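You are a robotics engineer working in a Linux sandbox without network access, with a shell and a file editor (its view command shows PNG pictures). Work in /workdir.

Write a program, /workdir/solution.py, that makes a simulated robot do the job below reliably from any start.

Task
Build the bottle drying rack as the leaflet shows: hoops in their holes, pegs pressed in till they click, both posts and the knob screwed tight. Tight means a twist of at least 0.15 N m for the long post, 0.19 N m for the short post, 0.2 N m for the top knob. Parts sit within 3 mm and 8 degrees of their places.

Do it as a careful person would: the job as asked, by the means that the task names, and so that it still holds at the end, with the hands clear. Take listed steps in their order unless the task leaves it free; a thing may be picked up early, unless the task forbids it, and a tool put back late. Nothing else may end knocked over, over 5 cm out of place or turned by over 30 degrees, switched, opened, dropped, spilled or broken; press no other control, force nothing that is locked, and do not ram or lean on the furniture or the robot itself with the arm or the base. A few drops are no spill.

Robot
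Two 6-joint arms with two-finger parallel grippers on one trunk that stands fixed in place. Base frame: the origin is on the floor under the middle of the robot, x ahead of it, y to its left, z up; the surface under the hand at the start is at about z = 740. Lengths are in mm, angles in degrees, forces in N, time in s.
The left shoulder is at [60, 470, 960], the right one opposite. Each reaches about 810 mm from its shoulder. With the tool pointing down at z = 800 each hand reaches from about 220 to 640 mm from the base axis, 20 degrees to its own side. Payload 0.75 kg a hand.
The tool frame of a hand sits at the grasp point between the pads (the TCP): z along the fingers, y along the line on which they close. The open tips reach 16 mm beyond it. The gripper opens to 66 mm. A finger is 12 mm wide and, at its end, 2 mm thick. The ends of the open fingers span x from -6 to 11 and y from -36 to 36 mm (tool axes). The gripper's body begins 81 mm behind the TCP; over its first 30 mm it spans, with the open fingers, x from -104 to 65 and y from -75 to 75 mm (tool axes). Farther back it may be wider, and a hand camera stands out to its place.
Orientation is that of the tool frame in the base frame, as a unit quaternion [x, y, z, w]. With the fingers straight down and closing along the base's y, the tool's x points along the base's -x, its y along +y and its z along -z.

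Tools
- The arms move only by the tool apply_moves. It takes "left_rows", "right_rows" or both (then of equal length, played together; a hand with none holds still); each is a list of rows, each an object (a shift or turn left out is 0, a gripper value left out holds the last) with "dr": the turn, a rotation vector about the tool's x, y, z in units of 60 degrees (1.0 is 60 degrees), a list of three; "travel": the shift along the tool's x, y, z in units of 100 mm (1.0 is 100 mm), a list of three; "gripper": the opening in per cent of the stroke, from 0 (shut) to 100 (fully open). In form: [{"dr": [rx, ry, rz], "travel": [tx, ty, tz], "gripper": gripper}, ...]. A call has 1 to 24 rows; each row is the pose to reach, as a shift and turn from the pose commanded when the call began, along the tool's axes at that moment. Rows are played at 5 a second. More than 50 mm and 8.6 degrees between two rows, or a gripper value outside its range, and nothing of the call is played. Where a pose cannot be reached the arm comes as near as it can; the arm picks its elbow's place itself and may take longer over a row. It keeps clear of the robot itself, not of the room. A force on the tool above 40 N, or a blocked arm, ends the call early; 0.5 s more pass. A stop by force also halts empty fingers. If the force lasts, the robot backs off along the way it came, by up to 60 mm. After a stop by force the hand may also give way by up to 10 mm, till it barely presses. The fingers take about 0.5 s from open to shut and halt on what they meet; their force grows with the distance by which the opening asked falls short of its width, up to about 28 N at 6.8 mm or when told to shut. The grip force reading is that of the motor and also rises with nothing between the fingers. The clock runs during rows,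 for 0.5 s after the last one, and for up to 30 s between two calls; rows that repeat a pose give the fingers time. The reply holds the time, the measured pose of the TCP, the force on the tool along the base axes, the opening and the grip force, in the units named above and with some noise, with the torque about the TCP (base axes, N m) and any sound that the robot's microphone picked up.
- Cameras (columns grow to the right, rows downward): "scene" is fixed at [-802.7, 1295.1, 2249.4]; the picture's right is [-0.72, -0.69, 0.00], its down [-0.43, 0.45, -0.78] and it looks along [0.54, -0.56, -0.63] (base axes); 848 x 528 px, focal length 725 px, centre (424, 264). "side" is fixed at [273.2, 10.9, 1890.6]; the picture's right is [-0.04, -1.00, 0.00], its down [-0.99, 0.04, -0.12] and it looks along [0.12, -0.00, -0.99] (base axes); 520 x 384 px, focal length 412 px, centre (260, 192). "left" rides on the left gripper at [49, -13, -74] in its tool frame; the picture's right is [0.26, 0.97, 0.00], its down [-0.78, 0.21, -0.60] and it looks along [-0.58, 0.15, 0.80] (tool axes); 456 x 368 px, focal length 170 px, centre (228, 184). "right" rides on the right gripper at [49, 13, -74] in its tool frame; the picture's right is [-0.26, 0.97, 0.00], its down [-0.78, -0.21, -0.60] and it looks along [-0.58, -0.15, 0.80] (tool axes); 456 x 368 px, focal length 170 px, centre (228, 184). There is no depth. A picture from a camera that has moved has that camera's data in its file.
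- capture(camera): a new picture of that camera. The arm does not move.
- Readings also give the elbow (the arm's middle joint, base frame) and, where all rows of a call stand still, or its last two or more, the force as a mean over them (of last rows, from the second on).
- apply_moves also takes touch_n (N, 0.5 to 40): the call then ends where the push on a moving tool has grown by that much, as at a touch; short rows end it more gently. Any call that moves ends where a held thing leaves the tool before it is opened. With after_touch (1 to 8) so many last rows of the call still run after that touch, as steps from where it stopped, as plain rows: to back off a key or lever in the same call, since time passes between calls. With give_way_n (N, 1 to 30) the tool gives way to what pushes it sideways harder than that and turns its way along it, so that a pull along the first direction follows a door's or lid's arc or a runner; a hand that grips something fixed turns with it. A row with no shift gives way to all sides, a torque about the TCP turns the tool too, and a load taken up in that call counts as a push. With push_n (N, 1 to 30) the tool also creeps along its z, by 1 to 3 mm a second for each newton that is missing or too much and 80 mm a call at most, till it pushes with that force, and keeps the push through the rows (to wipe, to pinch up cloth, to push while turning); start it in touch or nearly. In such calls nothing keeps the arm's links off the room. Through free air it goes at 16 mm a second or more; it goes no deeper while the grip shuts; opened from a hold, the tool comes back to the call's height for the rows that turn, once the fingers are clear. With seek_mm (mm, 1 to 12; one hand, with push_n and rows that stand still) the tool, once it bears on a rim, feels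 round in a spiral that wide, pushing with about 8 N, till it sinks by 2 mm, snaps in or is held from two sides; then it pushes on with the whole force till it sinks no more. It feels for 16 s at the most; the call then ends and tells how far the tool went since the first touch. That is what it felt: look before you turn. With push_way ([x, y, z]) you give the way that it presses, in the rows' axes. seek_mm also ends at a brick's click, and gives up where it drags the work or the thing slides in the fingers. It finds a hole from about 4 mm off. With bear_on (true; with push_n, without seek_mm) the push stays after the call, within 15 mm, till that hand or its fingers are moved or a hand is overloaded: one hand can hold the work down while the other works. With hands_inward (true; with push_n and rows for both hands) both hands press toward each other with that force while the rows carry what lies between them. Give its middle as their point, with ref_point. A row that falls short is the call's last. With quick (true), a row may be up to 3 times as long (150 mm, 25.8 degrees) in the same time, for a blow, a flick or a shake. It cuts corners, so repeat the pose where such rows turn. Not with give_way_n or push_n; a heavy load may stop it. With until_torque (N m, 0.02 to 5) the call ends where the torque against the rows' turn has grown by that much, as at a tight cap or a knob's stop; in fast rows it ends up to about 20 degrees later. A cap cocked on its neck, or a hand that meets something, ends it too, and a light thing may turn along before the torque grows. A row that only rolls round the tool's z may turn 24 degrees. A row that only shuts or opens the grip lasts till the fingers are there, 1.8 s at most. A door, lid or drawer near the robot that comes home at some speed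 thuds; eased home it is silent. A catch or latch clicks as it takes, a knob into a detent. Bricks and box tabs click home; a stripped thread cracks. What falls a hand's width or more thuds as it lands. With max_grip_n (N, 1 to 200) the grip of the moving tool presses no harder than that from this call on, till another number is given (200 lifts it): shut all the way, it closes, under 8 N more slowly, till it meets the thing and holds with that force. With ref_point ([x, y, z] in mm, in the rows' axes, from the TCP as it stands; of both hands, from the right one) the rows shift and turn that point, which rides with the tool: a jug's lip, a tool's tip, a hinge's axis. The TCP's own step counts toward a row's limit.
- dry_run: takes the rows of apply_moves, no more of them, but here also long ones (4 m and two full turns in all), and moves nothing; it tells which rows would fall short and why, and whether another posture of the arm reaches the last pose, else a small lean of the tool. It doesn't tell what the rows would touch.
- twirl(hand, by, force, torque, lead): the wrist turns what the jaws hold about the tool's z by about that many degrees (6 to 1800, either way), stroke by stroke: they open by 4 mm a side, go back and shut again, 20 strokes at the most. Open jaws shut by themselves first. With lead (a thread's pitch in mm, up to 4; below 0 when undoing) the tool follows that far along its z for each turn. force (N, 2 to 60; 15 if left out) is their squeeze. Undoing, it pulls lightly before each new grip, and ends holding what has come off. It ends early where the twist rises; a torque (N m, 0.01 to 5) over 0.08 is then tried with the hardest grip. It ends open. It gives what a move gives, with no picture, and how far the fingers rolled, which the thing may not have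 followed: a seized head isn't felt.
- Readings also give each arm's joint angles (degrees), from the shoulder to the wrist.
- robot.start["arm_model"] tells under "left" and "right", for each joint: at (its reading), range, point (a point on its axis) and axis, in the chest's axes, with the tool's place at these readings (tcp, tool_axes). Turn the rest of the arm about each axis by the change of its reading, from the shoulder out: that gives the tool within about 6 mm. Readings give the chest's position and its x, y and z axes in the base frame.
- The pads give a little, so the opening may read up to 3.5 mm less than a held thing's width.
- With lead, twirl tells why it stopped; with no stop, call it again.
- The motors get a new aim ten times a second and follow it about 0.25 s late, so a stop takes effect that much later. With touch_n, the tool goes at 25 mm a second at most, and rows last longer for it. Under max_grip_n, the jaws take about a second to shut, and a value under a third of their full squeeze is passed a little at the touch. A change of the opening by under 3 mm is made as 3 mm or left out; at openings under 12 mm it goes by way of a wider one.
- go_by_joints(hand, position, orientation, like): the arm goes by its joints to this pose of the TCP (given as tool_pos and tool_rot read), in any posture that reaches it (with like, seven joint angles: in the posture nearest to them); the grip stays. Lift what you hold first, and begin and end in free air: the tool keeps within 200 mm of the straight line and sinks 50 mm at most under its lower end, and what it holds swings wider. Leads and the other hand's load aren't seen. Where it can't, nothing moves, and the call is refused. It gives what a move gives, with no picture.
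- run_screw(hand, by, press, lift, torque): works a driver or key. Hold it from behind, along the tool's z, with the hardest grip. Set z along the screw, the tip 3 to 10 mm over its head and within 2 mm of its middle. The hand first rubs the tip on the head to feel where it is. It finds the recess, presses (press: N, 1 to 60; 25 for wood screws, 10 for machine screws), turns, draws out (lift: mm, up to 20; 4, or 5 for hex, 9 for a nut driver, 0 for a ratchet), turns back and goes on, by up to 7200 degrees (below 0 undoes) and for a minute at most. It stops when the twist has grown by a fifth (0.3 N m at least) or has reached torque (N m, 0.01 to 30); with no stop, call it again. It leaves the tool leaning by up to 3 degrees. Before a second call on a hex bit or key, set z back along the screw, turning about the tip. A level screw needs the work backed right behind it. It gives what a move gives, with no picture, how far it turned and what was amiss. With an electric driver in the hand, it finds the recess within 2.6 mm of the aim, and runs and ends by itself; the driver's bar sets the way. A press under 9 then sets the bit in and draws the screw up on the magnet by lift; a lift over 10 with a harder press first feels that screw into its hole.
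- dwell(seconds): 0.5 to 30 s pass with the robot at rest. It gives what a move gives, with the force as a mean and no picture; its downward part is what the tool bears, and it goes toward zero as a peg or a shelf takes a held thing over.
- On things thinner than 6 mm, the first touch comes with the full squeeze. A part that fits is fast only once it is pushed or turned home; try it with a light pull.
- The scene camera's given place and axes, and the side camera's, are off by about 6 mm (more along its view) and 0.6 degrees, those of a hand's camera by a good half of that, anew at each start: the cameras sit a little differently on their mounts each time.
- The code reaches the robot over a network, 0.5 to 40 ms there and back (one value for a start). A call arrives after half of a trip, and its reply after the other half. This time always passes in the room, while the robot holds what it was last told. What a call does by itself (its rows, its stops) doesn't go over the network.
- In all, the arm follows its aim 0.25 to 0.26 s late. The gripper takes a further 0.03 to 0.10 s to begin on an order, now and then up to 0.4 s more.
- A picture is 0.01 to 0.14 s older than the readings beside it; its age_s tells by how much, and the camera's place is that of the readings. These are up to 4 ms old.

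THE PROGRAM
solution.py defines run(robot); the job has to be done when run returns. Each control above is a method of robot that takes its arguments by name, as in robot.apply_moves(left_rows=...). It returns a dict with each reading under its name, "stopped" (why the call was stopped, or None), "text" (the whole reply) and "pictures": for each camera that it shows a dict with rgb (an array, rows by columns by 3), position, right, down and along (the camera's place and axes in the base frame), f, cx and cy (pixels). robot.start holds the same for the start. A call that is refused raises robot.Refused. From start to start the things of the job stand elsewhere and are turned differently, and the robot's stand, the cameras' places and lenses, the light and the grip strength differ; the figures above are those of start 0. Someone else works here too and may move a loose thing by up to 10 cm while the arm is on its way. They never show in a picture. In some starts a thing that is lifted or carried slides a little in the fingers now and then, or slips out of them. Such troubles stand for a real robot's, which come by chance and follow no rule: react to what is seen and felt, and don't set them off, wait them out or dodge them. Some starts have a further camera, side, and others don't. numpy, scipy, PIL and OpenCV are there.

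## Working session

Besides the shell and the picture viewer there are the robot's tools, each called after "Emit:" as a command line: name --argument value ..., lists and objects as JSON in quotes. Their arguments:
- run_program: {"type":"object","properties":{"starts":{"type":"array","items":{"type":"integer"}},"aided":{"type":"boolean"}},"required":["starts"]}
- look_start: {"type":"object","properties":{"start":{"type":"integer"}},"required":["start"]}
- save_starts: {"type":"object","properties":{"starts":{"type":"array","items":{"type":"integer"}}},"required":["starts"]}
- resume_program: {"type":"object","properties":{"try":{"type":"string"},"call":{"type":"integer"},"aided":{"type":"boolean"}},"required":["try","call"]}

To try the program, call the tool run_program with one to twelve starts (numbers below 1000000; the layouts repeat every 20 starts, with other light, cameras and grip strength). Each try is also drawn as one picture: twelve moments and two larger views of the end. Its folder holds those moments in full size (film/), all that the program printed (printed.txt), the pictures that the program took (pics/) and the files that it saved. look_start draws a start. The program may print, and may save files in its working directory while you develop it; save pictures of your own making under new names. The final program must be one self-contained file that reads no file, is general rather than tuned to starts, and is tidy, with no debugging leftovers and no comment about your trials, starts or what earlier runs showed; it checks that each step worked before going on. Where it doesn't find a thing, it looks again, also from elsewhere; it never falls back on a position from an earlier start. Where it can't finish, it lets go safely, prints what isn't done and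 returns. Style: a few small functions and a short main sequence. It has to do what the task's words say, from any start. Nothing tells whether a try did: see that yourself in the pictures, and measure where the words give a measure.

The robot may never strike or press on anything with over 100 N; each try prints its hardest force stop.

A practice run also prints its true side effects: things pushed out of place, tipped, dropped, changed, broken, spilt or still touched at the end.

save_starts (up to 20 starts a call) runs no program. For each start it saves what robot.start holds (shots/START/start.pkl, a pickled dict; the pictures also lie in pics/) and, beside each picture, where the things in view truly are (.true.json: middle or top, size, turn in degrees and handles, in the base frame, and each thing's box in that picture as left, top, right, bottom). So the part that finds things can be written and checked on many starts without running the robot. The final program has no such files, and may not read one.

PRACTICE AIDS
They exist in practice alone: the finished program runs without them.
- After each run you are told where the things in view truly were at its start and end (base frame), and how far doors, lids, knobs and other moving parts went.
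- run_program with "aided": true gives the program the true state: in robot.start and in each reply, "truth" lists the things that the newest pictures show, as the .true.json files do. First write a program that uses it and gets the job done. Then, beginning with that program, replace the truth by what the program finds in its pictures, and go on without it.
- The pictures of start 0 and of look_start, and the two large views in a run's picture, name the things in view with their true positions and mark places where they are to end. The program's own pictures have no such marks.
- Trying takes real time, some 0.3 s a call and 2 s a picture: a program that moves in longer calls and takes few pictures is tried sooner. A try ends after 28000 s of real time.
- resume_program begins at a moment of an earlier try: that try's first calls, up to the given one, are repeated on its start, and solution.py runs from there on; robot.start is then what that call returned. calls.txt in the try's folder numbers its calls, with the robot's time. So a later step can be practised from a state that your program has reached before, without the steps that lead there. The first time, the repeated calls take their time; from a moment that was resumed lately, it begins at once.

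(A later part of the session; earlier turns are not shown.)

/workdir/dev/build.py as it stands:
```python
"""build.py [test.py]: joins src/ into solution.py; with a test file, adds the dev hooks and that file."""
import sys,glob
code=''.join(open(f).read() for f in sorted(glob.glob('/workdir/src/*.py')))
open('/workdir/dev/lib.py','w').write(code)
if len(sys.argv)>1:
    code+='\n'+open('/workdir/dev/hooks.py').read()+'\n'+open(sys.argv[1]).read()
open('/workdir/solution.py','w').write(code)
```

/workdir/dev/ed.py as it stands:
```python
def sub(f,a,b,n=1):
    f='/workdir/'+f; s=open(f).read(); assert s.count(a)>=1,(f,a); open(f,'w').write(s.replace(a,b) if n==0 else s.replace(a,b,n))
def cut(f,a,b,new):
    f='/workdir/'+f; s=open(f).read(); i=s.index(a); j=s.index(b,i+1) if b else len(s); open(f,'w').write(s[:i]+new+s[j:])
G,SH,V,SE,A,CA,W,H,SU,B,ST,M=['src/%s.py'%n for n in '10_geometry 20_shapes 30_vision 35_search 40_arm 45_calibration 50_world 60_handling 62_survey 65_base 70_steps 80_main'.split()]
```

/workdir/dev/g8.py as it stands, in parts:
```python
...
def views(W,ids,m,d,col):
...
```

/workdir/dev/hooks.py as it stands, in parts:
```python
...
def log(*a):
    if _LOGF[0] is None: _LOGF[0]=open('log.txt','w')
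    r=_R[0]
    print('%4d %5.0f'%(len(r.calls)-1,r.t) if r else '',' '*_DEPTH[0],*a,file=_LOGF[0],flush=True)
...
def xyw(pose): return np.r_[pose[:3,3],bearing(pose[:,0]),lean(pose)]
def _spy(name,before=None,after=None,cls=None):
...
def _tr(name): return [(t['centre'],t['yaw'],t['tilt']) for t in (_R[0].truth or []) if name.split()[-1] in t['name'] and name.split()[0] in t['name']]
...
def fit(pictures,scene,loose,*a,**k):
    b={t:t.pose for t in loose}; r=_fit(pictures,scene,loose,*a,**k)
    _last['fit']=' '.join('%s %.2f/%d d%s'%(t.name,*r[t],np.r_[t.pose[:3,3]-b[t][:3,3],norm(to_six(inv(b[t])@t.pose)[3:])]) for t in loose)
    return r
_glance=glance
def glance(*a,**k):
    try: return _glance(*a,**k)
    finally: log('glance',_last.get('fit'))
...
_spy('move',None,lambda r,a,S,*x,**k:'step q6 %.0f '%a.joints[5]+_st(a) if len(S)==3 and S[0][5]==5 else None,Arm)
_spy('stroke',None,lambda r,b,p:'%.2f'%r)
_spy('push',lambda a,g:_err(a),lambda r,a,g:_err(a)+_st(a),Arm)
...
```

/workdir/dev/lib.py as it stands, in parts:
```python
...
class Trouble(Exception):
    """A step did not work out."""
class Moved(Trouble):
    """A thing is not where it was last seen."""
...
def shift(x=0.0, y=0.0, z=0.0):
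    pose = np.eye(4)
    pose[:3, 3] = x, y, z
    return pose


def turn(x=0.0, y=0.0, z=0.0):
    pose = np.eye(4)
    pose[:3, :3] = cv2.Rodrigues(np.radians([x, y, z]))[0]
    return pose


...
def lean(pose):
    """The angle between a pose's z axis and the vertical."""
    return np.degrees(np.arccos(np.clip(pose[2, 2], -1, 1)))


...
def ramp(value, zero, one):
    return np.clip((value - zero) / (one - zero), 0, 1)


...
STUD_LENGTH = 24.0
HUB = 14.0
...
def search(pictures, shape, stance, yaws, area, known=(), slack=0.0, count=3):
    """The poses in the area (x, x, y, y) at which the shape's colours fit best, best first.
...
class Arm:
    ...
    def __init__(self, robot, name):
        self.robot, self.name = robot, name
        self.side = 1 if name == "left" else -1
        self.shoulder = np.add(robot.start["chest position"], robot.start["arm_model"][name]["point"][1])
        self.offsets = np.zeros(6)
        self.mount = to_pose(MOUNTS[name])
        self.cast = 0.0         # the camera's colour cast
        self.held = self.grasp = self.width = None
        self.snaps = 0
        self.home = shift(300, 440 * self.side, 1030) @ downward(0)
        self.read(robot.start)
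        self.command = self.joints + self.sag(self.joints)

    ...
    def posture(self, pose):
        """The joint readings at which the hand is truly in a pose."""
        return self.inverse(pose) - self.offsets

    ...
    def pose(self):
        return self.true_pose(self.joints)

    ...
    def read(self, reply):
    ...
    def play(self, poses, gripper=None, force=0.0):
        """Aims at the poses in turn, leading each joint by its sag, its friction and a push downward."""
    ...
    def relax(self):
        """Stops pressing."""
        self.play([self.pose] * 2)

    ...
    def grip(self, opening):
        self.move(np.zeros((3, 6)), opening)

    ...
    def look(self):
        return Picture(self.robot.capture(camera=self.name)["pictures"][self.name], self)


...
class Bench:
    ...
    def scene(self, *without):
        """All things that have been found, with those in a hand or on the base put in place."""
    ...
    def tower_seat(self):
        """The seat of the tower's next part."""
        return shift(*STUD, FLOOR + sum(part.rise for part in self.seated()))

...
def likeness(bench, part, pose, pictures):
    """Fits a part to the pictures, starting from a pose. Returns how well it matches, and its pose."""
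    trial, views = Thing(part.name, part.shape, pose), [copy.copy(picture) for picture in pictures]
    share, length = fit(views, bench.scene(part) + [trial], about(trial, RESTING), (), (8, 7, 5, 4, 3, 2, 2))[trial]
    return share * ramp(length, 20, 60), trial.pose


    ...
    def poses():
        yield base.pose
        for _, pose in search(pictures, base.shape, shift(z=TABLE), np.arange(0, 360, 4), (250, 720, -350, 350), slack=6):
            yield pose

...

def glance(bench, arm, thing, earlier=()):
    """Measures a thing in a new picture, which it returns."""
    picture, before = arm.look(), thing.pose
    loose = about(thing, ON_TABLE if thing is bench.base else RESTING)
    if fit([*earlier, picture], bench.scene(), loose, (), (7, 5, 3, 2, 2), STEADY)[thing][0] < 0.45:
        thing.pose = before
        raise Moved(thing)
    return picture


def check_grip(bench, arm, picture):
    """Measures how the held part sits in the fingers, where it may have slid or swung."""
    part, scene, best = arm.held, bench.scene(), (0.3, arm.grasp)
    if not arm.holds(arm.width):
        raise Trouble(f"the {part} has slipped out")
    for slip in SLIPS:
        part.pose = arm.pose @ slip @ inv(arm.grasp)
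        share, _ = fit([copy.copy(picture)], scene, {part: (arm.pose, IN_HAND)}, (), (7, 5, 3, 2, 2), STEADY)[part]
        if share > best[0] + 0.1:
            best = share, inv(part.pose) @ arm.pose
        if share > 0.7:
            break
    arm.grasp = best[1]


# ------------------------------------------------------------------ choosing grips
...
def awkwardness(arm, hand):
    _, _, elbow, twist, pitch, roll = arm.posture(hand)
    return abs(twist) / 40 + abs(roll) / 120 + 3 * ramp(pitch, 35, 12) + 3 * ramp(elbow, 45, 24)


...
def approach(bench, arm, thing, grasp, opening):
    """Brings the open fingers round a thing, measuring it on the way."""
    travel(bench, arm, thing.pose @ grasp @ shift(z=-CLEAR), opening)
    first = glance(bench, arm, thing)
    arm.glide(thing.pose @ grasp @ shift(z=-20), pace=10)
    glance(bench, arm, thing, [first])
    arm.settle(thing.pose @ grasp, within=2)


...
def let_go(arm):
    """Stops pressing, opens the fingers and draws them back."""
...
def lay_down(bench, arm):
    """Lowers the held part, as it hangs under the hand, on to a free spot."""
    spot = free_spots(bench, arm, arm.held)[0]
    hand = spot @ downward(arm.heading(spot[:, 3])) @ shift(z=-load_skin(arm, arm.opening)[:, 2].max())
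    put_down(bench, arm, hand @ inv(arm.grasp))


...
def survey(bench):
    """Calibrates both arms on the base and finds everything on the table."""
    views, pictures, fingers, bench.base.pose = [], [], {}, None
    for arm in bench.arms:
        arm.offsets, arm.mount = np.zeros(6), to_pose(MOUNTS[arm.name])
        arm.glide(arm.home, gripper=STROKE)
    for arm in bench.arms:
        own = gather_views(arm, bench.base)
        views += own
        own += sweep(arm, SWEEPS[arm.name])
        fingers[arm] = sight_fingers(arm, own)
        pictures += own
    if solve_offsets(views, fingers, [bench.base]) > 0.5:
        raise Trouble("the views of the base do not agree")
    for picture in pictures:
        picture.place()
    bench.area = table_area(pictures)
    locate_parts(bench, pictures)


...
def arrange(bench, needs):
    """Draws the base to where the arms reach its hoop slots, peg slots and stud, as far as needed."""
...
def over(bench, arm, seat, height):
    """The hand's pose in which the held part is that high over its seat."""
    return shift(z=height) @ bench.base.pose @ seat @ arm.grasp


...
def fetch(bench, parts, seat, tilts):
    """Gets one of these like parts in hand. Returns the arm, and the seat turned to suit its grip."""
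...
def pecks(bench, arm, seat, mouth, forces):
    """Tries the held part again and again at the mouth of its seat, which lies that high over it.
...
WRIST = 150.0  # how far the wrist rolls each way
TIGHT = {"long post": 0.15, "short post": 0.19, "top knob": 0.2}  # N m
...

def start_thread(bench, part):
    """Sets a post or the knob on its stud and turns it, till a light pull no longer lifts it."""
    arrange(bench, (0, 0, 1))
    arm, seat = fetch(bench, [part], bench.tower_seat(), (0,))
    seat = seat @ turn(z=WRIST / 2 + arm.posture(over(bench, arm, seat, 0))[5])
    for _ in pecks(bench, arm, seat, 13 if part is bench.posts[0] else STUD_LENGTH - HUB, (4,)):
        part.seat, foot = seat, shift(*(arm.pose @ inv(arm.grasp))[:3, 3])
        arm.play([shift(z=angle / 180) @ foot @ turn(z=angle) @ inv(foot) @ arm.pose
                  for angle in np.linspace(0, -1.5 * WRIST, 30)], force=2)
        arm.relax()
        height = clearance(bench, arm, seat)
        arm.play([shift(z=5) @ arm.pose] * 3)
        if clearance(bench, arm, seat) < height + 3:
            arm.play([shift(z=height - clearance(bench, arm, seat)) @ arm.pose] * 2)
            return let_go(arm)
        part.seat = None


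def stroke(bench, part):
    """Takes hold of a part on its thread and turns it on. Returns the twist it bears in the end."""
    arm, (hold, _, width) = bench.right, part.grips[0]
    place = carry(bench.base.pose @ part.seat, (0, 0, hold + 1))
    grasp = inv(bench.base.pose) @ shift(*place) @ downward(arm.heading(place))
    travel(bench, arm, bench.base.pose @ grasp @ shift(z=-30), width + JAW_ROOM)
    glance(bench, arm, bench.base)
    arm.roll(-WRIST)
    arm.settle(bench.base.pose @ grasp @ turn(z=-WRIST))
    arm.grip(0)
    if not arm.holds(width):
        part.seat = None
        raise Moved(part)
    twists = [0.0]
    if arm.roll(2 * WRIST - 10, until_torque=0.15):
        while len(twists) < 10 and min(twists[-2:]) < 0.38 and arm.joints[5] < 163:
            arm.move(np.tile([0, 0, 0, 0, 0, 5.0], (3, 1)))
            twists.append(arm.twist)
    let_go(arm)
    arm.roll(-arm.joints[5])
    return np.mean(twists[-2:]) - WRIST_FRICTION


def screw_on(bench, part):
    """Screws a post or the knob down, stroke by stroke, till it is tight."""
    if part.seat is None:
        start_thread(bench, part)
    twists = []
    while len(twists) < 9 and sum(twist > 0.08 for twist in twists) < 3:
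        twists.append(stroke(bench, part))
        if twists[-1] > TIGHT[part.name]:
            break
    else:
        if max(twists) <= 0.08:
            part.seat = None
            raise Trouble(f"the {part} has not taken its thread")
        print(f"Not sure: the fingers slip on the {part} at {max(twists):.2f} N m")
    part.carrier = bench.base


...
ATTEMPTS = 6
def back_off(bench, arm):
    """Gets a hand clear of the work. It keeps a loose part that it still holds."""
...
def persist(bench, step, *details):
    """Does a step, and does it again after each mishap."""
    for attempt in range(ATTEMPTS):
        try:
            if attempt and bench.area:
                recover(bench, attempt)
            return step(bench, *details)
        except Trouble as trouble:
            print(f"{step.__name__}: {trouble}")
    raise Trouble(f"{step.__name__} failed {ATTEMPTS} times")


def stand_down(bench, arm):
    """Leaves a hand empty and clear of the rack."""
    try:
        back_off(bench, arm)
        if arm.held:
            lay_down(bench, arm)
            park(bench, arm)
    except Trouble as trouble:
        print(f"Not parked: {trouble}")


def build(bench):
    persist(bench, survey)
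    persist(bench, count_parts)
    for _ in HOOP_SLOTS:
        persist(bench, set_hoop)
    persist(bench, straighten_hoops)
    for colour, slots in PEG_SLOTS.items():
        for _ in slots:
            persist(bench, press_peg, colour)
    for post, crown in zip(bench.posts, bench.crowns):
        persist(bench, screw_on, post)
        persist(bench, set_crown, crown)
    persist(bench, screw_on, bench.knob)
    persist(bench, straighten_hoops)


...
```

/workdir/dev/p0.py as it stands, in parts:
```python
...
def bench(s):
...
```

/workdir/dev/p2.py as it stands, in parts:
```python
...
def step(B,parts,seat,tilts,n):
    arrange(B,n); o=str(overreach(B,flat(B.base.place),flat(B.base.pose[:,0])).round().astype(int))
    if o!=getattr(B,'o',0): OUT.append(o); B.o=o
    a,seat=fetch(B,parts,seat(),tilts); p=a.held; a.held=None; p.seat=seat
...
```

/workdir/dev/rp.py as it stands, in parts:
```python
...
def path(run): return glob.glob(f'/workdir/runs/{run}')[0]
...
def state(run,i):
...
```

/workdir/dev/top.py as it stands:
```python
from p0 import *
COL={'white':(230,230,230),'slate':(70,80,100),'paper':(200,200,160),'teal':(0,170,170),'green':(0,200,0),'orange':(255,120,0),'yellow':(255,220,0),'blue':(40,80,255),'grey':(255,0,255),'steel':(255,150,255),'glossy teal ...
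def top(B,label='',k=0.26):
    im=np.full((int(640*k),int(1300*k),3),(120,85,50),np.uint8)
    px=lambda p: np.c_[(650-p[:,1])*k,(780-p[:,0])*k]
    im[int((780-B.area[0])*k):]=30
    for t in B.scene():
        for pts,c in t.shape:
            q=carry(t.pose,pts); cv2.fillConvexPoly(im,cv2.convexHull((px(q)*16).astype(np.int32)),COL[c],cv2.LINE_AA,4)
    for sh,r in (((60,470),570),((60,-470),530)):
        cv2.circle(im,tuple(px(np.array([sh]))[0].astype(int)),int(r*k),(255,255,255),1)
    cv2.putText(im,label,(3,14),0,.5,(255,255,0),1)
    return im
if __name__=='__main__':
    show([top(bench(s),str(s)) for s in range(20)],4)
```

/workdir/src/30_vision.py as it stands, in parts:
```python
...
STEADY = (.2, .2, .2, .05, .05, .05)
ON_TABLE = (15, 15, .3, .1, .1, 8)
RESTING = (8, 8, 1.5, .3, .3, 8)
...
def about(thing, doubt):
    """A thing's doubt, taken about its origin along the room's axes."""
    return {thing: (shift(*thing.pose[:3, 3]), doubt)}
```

View /workdir/view/a.png

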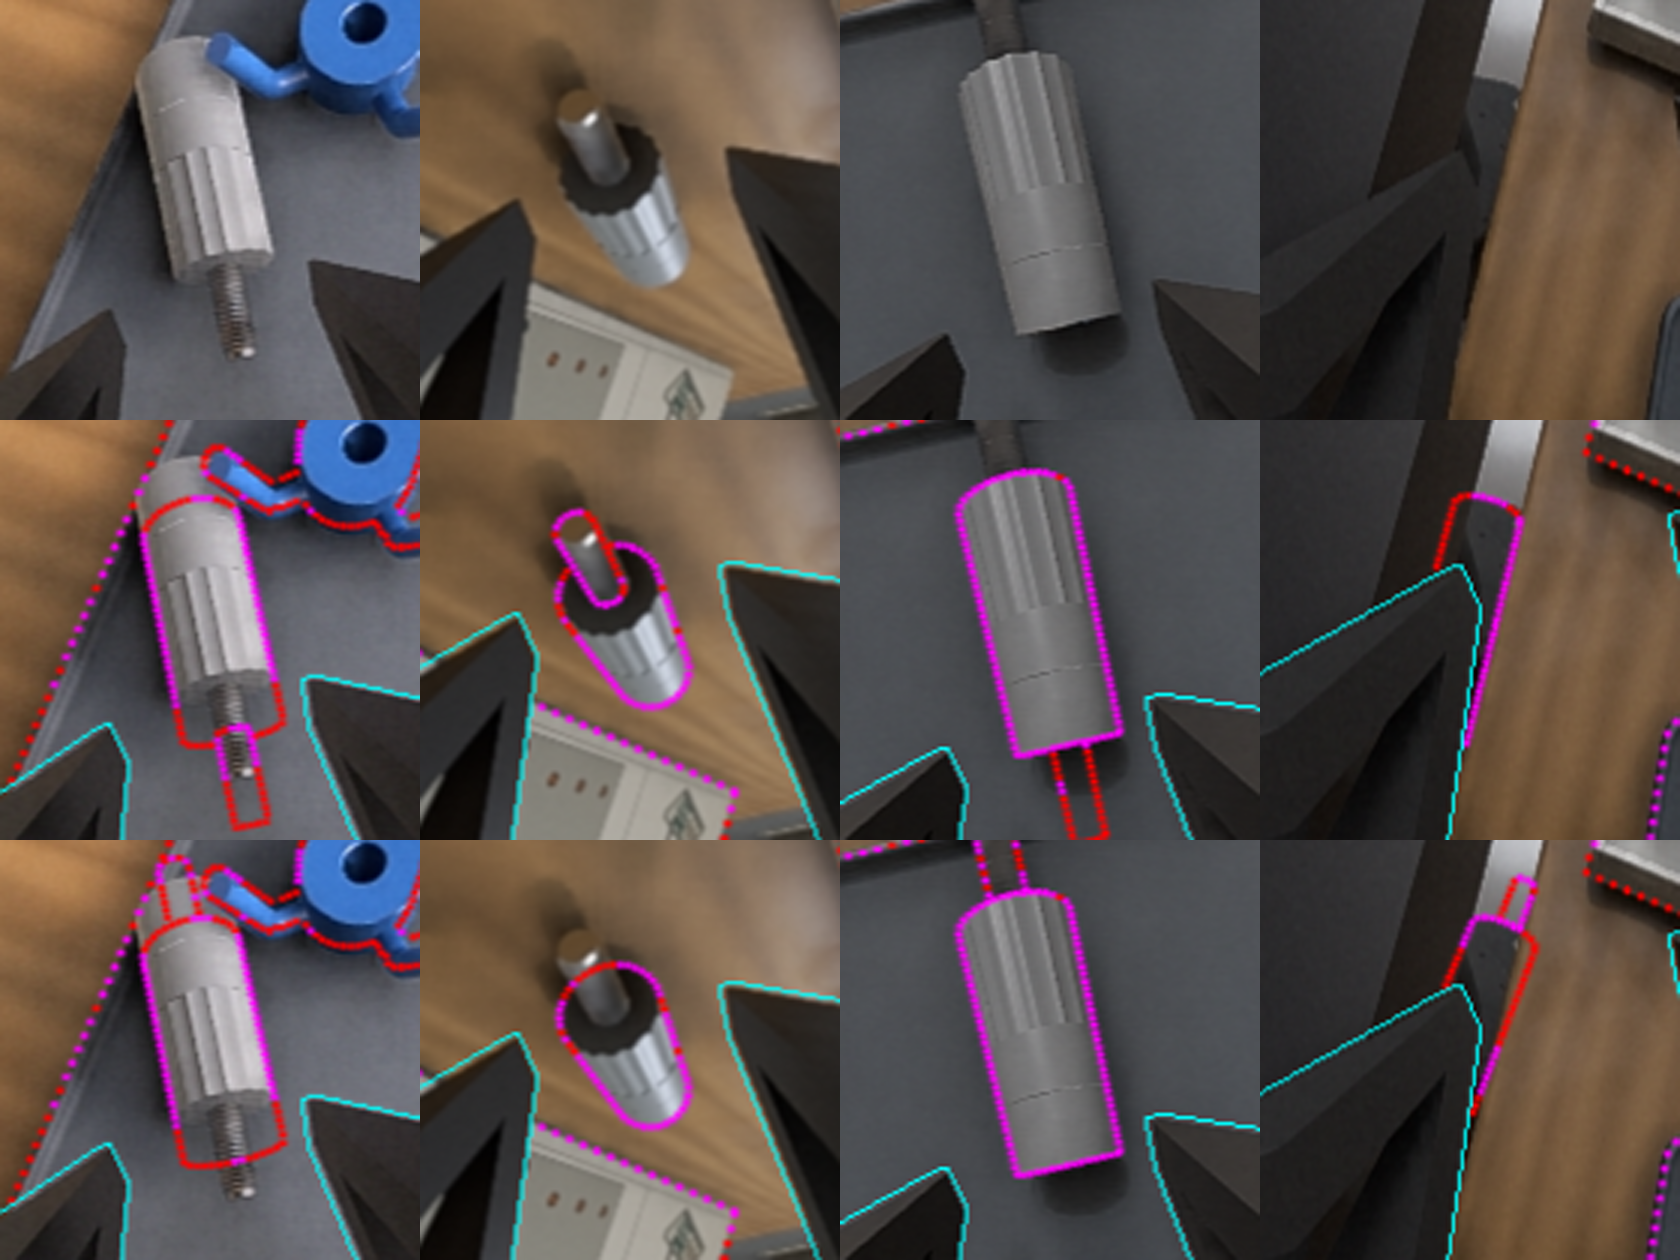

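```bash
cd /workdir && python3 - <<'E'
import sys; sys.path.insert(0,'dev')
from ed import *
cut(H,'def glance(','def check_grip','''def glance(bench, arm, thing, earlier=()):
    """Measures a thing in a new picture, which it returns."""
    picture, before, fits = arm.look(), thing.pose, []
    for reaches in ((7, 5, 3, 2, 2), (24, 18, 12, 7, 5, 3, 2, 2)):
        thing.pose, views = before, [copy.copy(view) for view in (*earlier, picture)]
        loose = about(thing, ON_TABLE if thing is bench.base else RESTING)
        fits.append((fit(views, bench.scene(), loose, (), reaches, STEADY)[thing][0], thing.pose, views[-1]))
        if fits[0][0] > 0.7:
            break
    share, thing.pose, picture = max(fits, key=lambda found: found[0])
    if share < 0.5:
        thing.pose = before
        raise Moved(thing)
    return picture


def check_ends(bench, part, picture):
    """Makes sure that a lying part has not been taken end for end."""
    (share, _), (other, pose) = (likeness(bench, part, part.pose @ end, [picture]) for end in part.ends)
    if other > share + 0.1:
        part.pose = pose
        raise Trouble(f"the {part} lies the other way round")


''')
sub(H,'''    first = glance(bench, arm, thing)
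''','''    first = glance(bench, arm, thing)
    if lean(thing.pose) > 45:
        check_ends(bench, thing, first)
''')
sub(H,'''    _, _, elbow, twist, pitch, roll = arm.posture(hand)
    return abs(twist) / 40 + abs(roll) / 120 + 3 * ramp(pitch, 35, 12) + 3 * ramp(elbow, 45, 24)
''','''    joints = _, _, elbow, twist, pitch, roll = arm.posture(hand)
    return (abs(twist) / 40 + abs(roll) / 120 + 3 * ramp(pitch, 35, 12) + 3 * ramp(elbow, 45, 24)
            + 3 * sum(abs(joints - mishap).max() < 18 for mishap in arm.mishaps))
''')
sub(A,'''        self.snaps = 0
''','''        self.snaps = 0          # the clicks that it has heard
        self.mishaps = []       # the postures in which the present step went wrong
''')
cut(ST,'def start_thread(','def stroke','''def seen_height(bench, arm):
    """The height of the held part's foot as the camera sees it against the base, lifted or not."""
    picture = arm.look()
    fit([picture], bench.scene(), {}, [bench.base], (12, 9, 6, 4, 3, 2, 2), (6, 6, 6, 2, 2, 2))
    return (picture.pose @ inv(arm.mount) @ inv(arm.grasp))[2, 3]


def is_fast(bench, arm):
    """Pulls lightly at the held part. If it is fast, it stays or the base comes along."""
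    start, height = arm.pose, seen_height(bench, arm)
    arm.play([shift(z=7) @ start] * 3)
    if seen_height(bench, arm) > height + 3:
        return False
    arm.play([start] * 2)
    return True


def start_thread(bench, part):
    """Sets a post or the knob on its stud and turns it, till it has taken the thread."""
    arrange(bench, (0, 0, 1))
    arm, seat = fetch(bench, [part], bench.tower_seat(), (0,))
    seat = seat @ turn(z=WRIST / 2 + arm.posture(over(bench, arm, seat, 0))[5])
    for _ in pecks(bench, arm, seat, 13 if part is bench.posts[0] else STUD_LENGTH - HUB, (4,)):
        part.seat, foot = seat, shift(*(arm.pose @ inv(arm.grasp))[:3, 3])
        arm.play([shift(z=angle / 180) @ foot @ turn(z=angle) @ inv(foot) @ arm.pose
                  for angle in np.linspace(0, -1.5 * WRIST, 30)], force=2)
        arm.relax()
        if is_fast(bench, arm):
            return let_go(arm)
        part.seat = None


''')
cut(ST,'    twists = []\n    while len(twists) < 9','    part.carrier = bench.base\n','''    twists, tight = [0.0], TIGHT[part.name]
    while max(twists) < tight + 0.06 and len(twists) < 11 and sum(twist > tight / 2 for twist in twists) < 4:
        twists.append(stroke(bench, part))
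    if max(twists) < tight / 2:
        part.seat = None
        raise Trouble(f"the {part} has not taken its thread")
    if max(twists) < tight:
        print(f"Not sure: the fingers slip on the {part} at {max(twists):.2f} N m")
''')
sub(M,'''    for attempt in range(ATTEMPTS):
        try:''','''    for arm in bench.arms:
        arm.mishaps.clear()
    for attempt in range(ATTEMPTS):
        try:''')
sub(M,'''            print(f"{step.__name__}: {trouble}")
''','''            print(f"{step.__name__}: {trouble}")
            for arm in bench.arms:
                arm.mishaps.append(arm.joints)
''')
cut(M,'def stand_down','def build','''def stand_down(bench, arm):
    """Leaves a hand empty and clear of the rack."""
    for _ in range(ATTEMPTS):
        try:
            back_off(bench, arm)
            if not arm.held:
                return
            lay_down(bench, arm)
        except Trouble as trouble:
            print(f"stand_down: {trouble}")


''')
sub('dev/hooks.py',"_spy('stroke',","_spy('seen_height',None,lambda r,b,a:'%.1f'%(r-(a.pose@inv(a.grasp))[2,3]))\n_spy('is_fast',None,lambda r,b,a:r)\n_spy('hunt',None,lambda r,b,p,P:None if r[0]>.66 and lean(r[1])<10 else (p.name,'%.2f'%r[0],r[1] is None or xyw(r[1]).round(),_tr(p.name)))\n_spy('stroke',")
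E
python3 dev/build.py dev/t0.py; cd dev; cat > v10.py <<'E'
from rp import *
import re
for run in ('019_start4','019_start16','019_start2','019_start11'):
    L=open(path(run)+'/log.txt').read().split('\n'); out=''
    for k,l in enumerate(L):
        if re.search('pecks (long|short|top)',l):
            for i in [int(x.split()[0]) for x in L[k+1:k+5] if 'glance' in x]:
                B,a,p=state(run,i); r=[]
                for dz,tilt in ((0,0),(5,0),(-5,0),(4,1.5)):
                    q=copy.copy(p); q.pose=shift(z=dz)@shift(*B.base.place)@turn(x=tilt)@inv(shift(*B.base.place))@p.pose; a.look=lambda:q
                    r.append(seen_height(B,a)-(a.pose@inv(a.grasp))[2,3])
                out+=' '+l.split()[3][0]+str(np.round(r,1))
    print(run,out)
E
python3 v10.py; grep -n "def run" -A3 hooks.py | head -3
```

```text
019_start4  l[-0.1 -0.  -0.1 -0.1] l[0.3 0.4 0.3 0.3] s[0.7 0.7 0.6 0.7] s[0.8 0.8 0.8 0.8] s[-5.6 -5.5 -5.6 -5.6] s[-5.9 -5.8 -5.9 -5.8]
019_start16  l[1. 1. 1. 1.] l[0.5 0.5 0.5 0.5] s[0.6 0.6 0.5 0.6] s[0.4 0.4 0.4 0.4] s[1.1 1.1 1.  1.1] s[0.5 0.5 0.4 0.5] t[0.5 0.5 0.4 0.5] t[0.7 0.7 0.7 0.7]
019_start2  l[2.2 2.2 2.1 2. ] l[1.9 2.  1.7 1.6] s[0. 0. 0. 0.] s[-0.2 -0.2 -0.3 -0.2] t[-0.2 -0.2 -0.3 -0.2] t[-0.3 -0.3 -0.3 -0.2] t[-4.1 -4.  -4.1 -3.9] t[-3.4 -3.3 -3.4 -3.3]
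019_start11  l[-0.3 -0.3 -0.3 -0.3] l[0.1 0.1 0.1 0.1] s[0.5 0.6 0.5 0.6] s[0.8 0.8 0.8 0.8] t[1.4 1.4 1.3 1.4] t[1.  1.1 1.  1.2]
94:def run(robot):
95-    robot=Rec(robot)
96-    try: _run(robot); log('END')
```

```bash
cd /workdir && cat > dev/t2.py <<'E'
ATTEMPTS=4
_sab={}
_travel0=travel
def travel(bench,arm,goal,*a,**k):
    if 'rng' not in _sab:
        r=_sab['rng']=np.random.default_rng(int(abs(sum(_R[0].start['right_joint angles']))*10)+int(_R[0].start['pictures']['left']['rgb'].sum()%1000))
        _sab['todo']=[r.choice(['hoop','orange peg','green peg']),r.choice(['long post','short post','top knob','yellow crown','blue crown'])]
    if arm.held and arm.held.name in _sab['todo']:
        _sab['todo'].remove(arm.held.name); share=_sab['rng'].uniform(.2,.7)
        def run(poses,gripper=None):
            del arm.run
            arm.play(poses[:int(len(poses)*share)+1]); log('SABOTAGE',arm.held.name,arm.pose[:3,3].round()); arm.grip(60); arm.grip(0)
            raise Trouble('dropped')
        arm.run=run
    return _travel0(bench,arm,goal,*a,**k)
_persist=persist
def persist(bench,step,*d):
    try: return _persist(bench,step,*d)
    except Trouble:
        if step.__name__ not in('set_hoop','press_peg','straighten_hoops'): raise
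        log('SABOTAGE','skip',step.__name__)
        for arm in sorted(bench.arms,key=lambda arm:arm.pose[2,3]): stand_down(bench,arm)
E
python3 dev/build.py dev/t2.py; cd dev; sed -i 's/^lib.travel=.*/lib.travel=lambda *a,**k:None/' p2.py; (OMP_NUM_THREADS=1 python3 p2.py 0 1 2 3 4 5 6 7 8 9 > /tmp/a0 & OMP_NUM_THREADS=1 python3 p2.py 10 11 12 13 14 15 16 17 18 19 > /tmp/a1; wait); cat /tmp/a0 /tmp/a1 | cut -c1-230
```

```text
 0 dl0 dr12 [0 0 0] h24f h8 h0 o0 o0 o0 g16/95 g16/95 g8/95 l0 y0 s56 >up s0 b0 t0 2s
 1 dl12 dr24 [ 0  0 54] h8 h8 h0 dl0 dl0 [47  0 17] o0 o0 o0 g8/95 g0/95 g0/95 l0 y0 s64 >up s0 b0 t0 10s
 2 s64 >up dr0 dr24 dr0 [0 1 0] h16 h8 h8 o0 o0 o0 g24/95 g16/95 g16/95 l0 y0 s0 b0 t0 6s
 3 t0 >up dl12 dr0 [  0 145   9] h16 h0 h0 dr0 dr0 dr12 dr0 dr12 dr0 dr12 dr0 dl24 dr0 dl0 [107   0   0] o8 o0 o0 g24/95 g8/95 g0/95 l0 y0 s64 >up s0 b0 t0 11s
 4 dr0 [0 0 0] h8 h0 h0 o0 o0 o0 g0/95 g0/95 g0/95 l0 y0 s100f >LY s64 >up s0 b0 t0 2s
 5 [  0 128   0] h0 h0 h0 t8 >up dr0 dr24 dr0 dl24 dl12 [73  0  0] o8 o0 o0 g24/95 g16/95 g8/95 l0 y0 s64 >up s0 b0 t0 5s
 6 dr0 dl0 dr0 [0 0 0] h16 h8 h8 o0 o0 o0 g24/95 g16/95 g16/95 l0 y0 s0 b0 t0 2s
 7 s110f >LY dl24 dr12 [ 0 35  0] h16 h8 h8 dr0 dl12 [84  0  0] o8 o0 o0 g24/95 g8/95 g0/95 l0 y0 s64 >up s0 b0 t0 4s
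 8 t0 >up dr24 dr0 dr24 dr0 [  0 152   0] h16 h16 h8 dr0 dr24 dr0 dr12 dr24 [159  32   0] o16 o0 o0 g32/95 g16/95 g8/95 l0 y0 s120f >LY s64 >up s0 b0 t0 11s
 9 dr0 dl12 dr0 [ 0 40  0] h16 h16 h8 dr0 dl12 [94  0  0] o8 o0 o0 g24/95 g8/95 g0/95 l0 y0 s48 >up s0 b0 t0 5s
10 s64 >up dr0 [0 0 0] h16 h8 h0 o0 o0 o0 g8/95 g8/95 g0/95 l0 y0 s0 b0 t0 2s
11 s56f >up dr0 [0 0 0] h8 h0 h0 o0 o0 o0 g0/95 g0/95 g0/95 l0 y0 s0 b0 t0 1s
12 s110f >LY dr0 [1 0 0] h16 h0 h0 o0 o0 o0 g0/95 g0/95 g0/95 l0 y0 s64 >up s0 b0 t0 3s
13 dr0 dl0 dr0 [0 0 0] h16 h8 h0 o0 o0 o0 g24/95 g16/95 g16/95 l0 y0 s48 >up s0 b0 t0 2s
14 dl0 dr24 [ 1  5 26] h24 h8 h8 dr12 dl0 [76  0  0] o0 o0 o0 g16/95 g0/95 g0/95 l0 y0 s130 >LY s48 >up s0 b0 t0 7s
15 dl0 dr12 [1 0 0] h16 h8 h0 o0 o0 o0 g8/95 g0/95 g0/95 l0 y0 s64 >up s0 b0 t0 3s
16 t32 >up dr0 dl12 dr0 [ 2 58  0] h16 h16f h8 dr0 dl12 [51  0  1] o0 o0 o0 g24/95 g16/95 g8/95 l0 y0 s0 b0 t0 12s
17 dr0 dl0 dr0 [ 0 13  0] h16 h8 h8 dr0 dl0 [116   0   0] o8 o0 o0 g24/95 g8/95 g0/95 l0 y0 s90f >LY s64 >up s0 b0 t0 7s
18 dr12 [0 0 0] h16 h0 h0 o0 o0 o0 g0/95 g0/95 g0/95 l0 y0 s48 >up s0 b0 t0 1s
19 dr0 dl0 dr0 [0 2 0] h16 h8 h8 o0 o0 o0 g24/95 g16/95 g16/95 l0 y0 s0 b0 t0 5s
```

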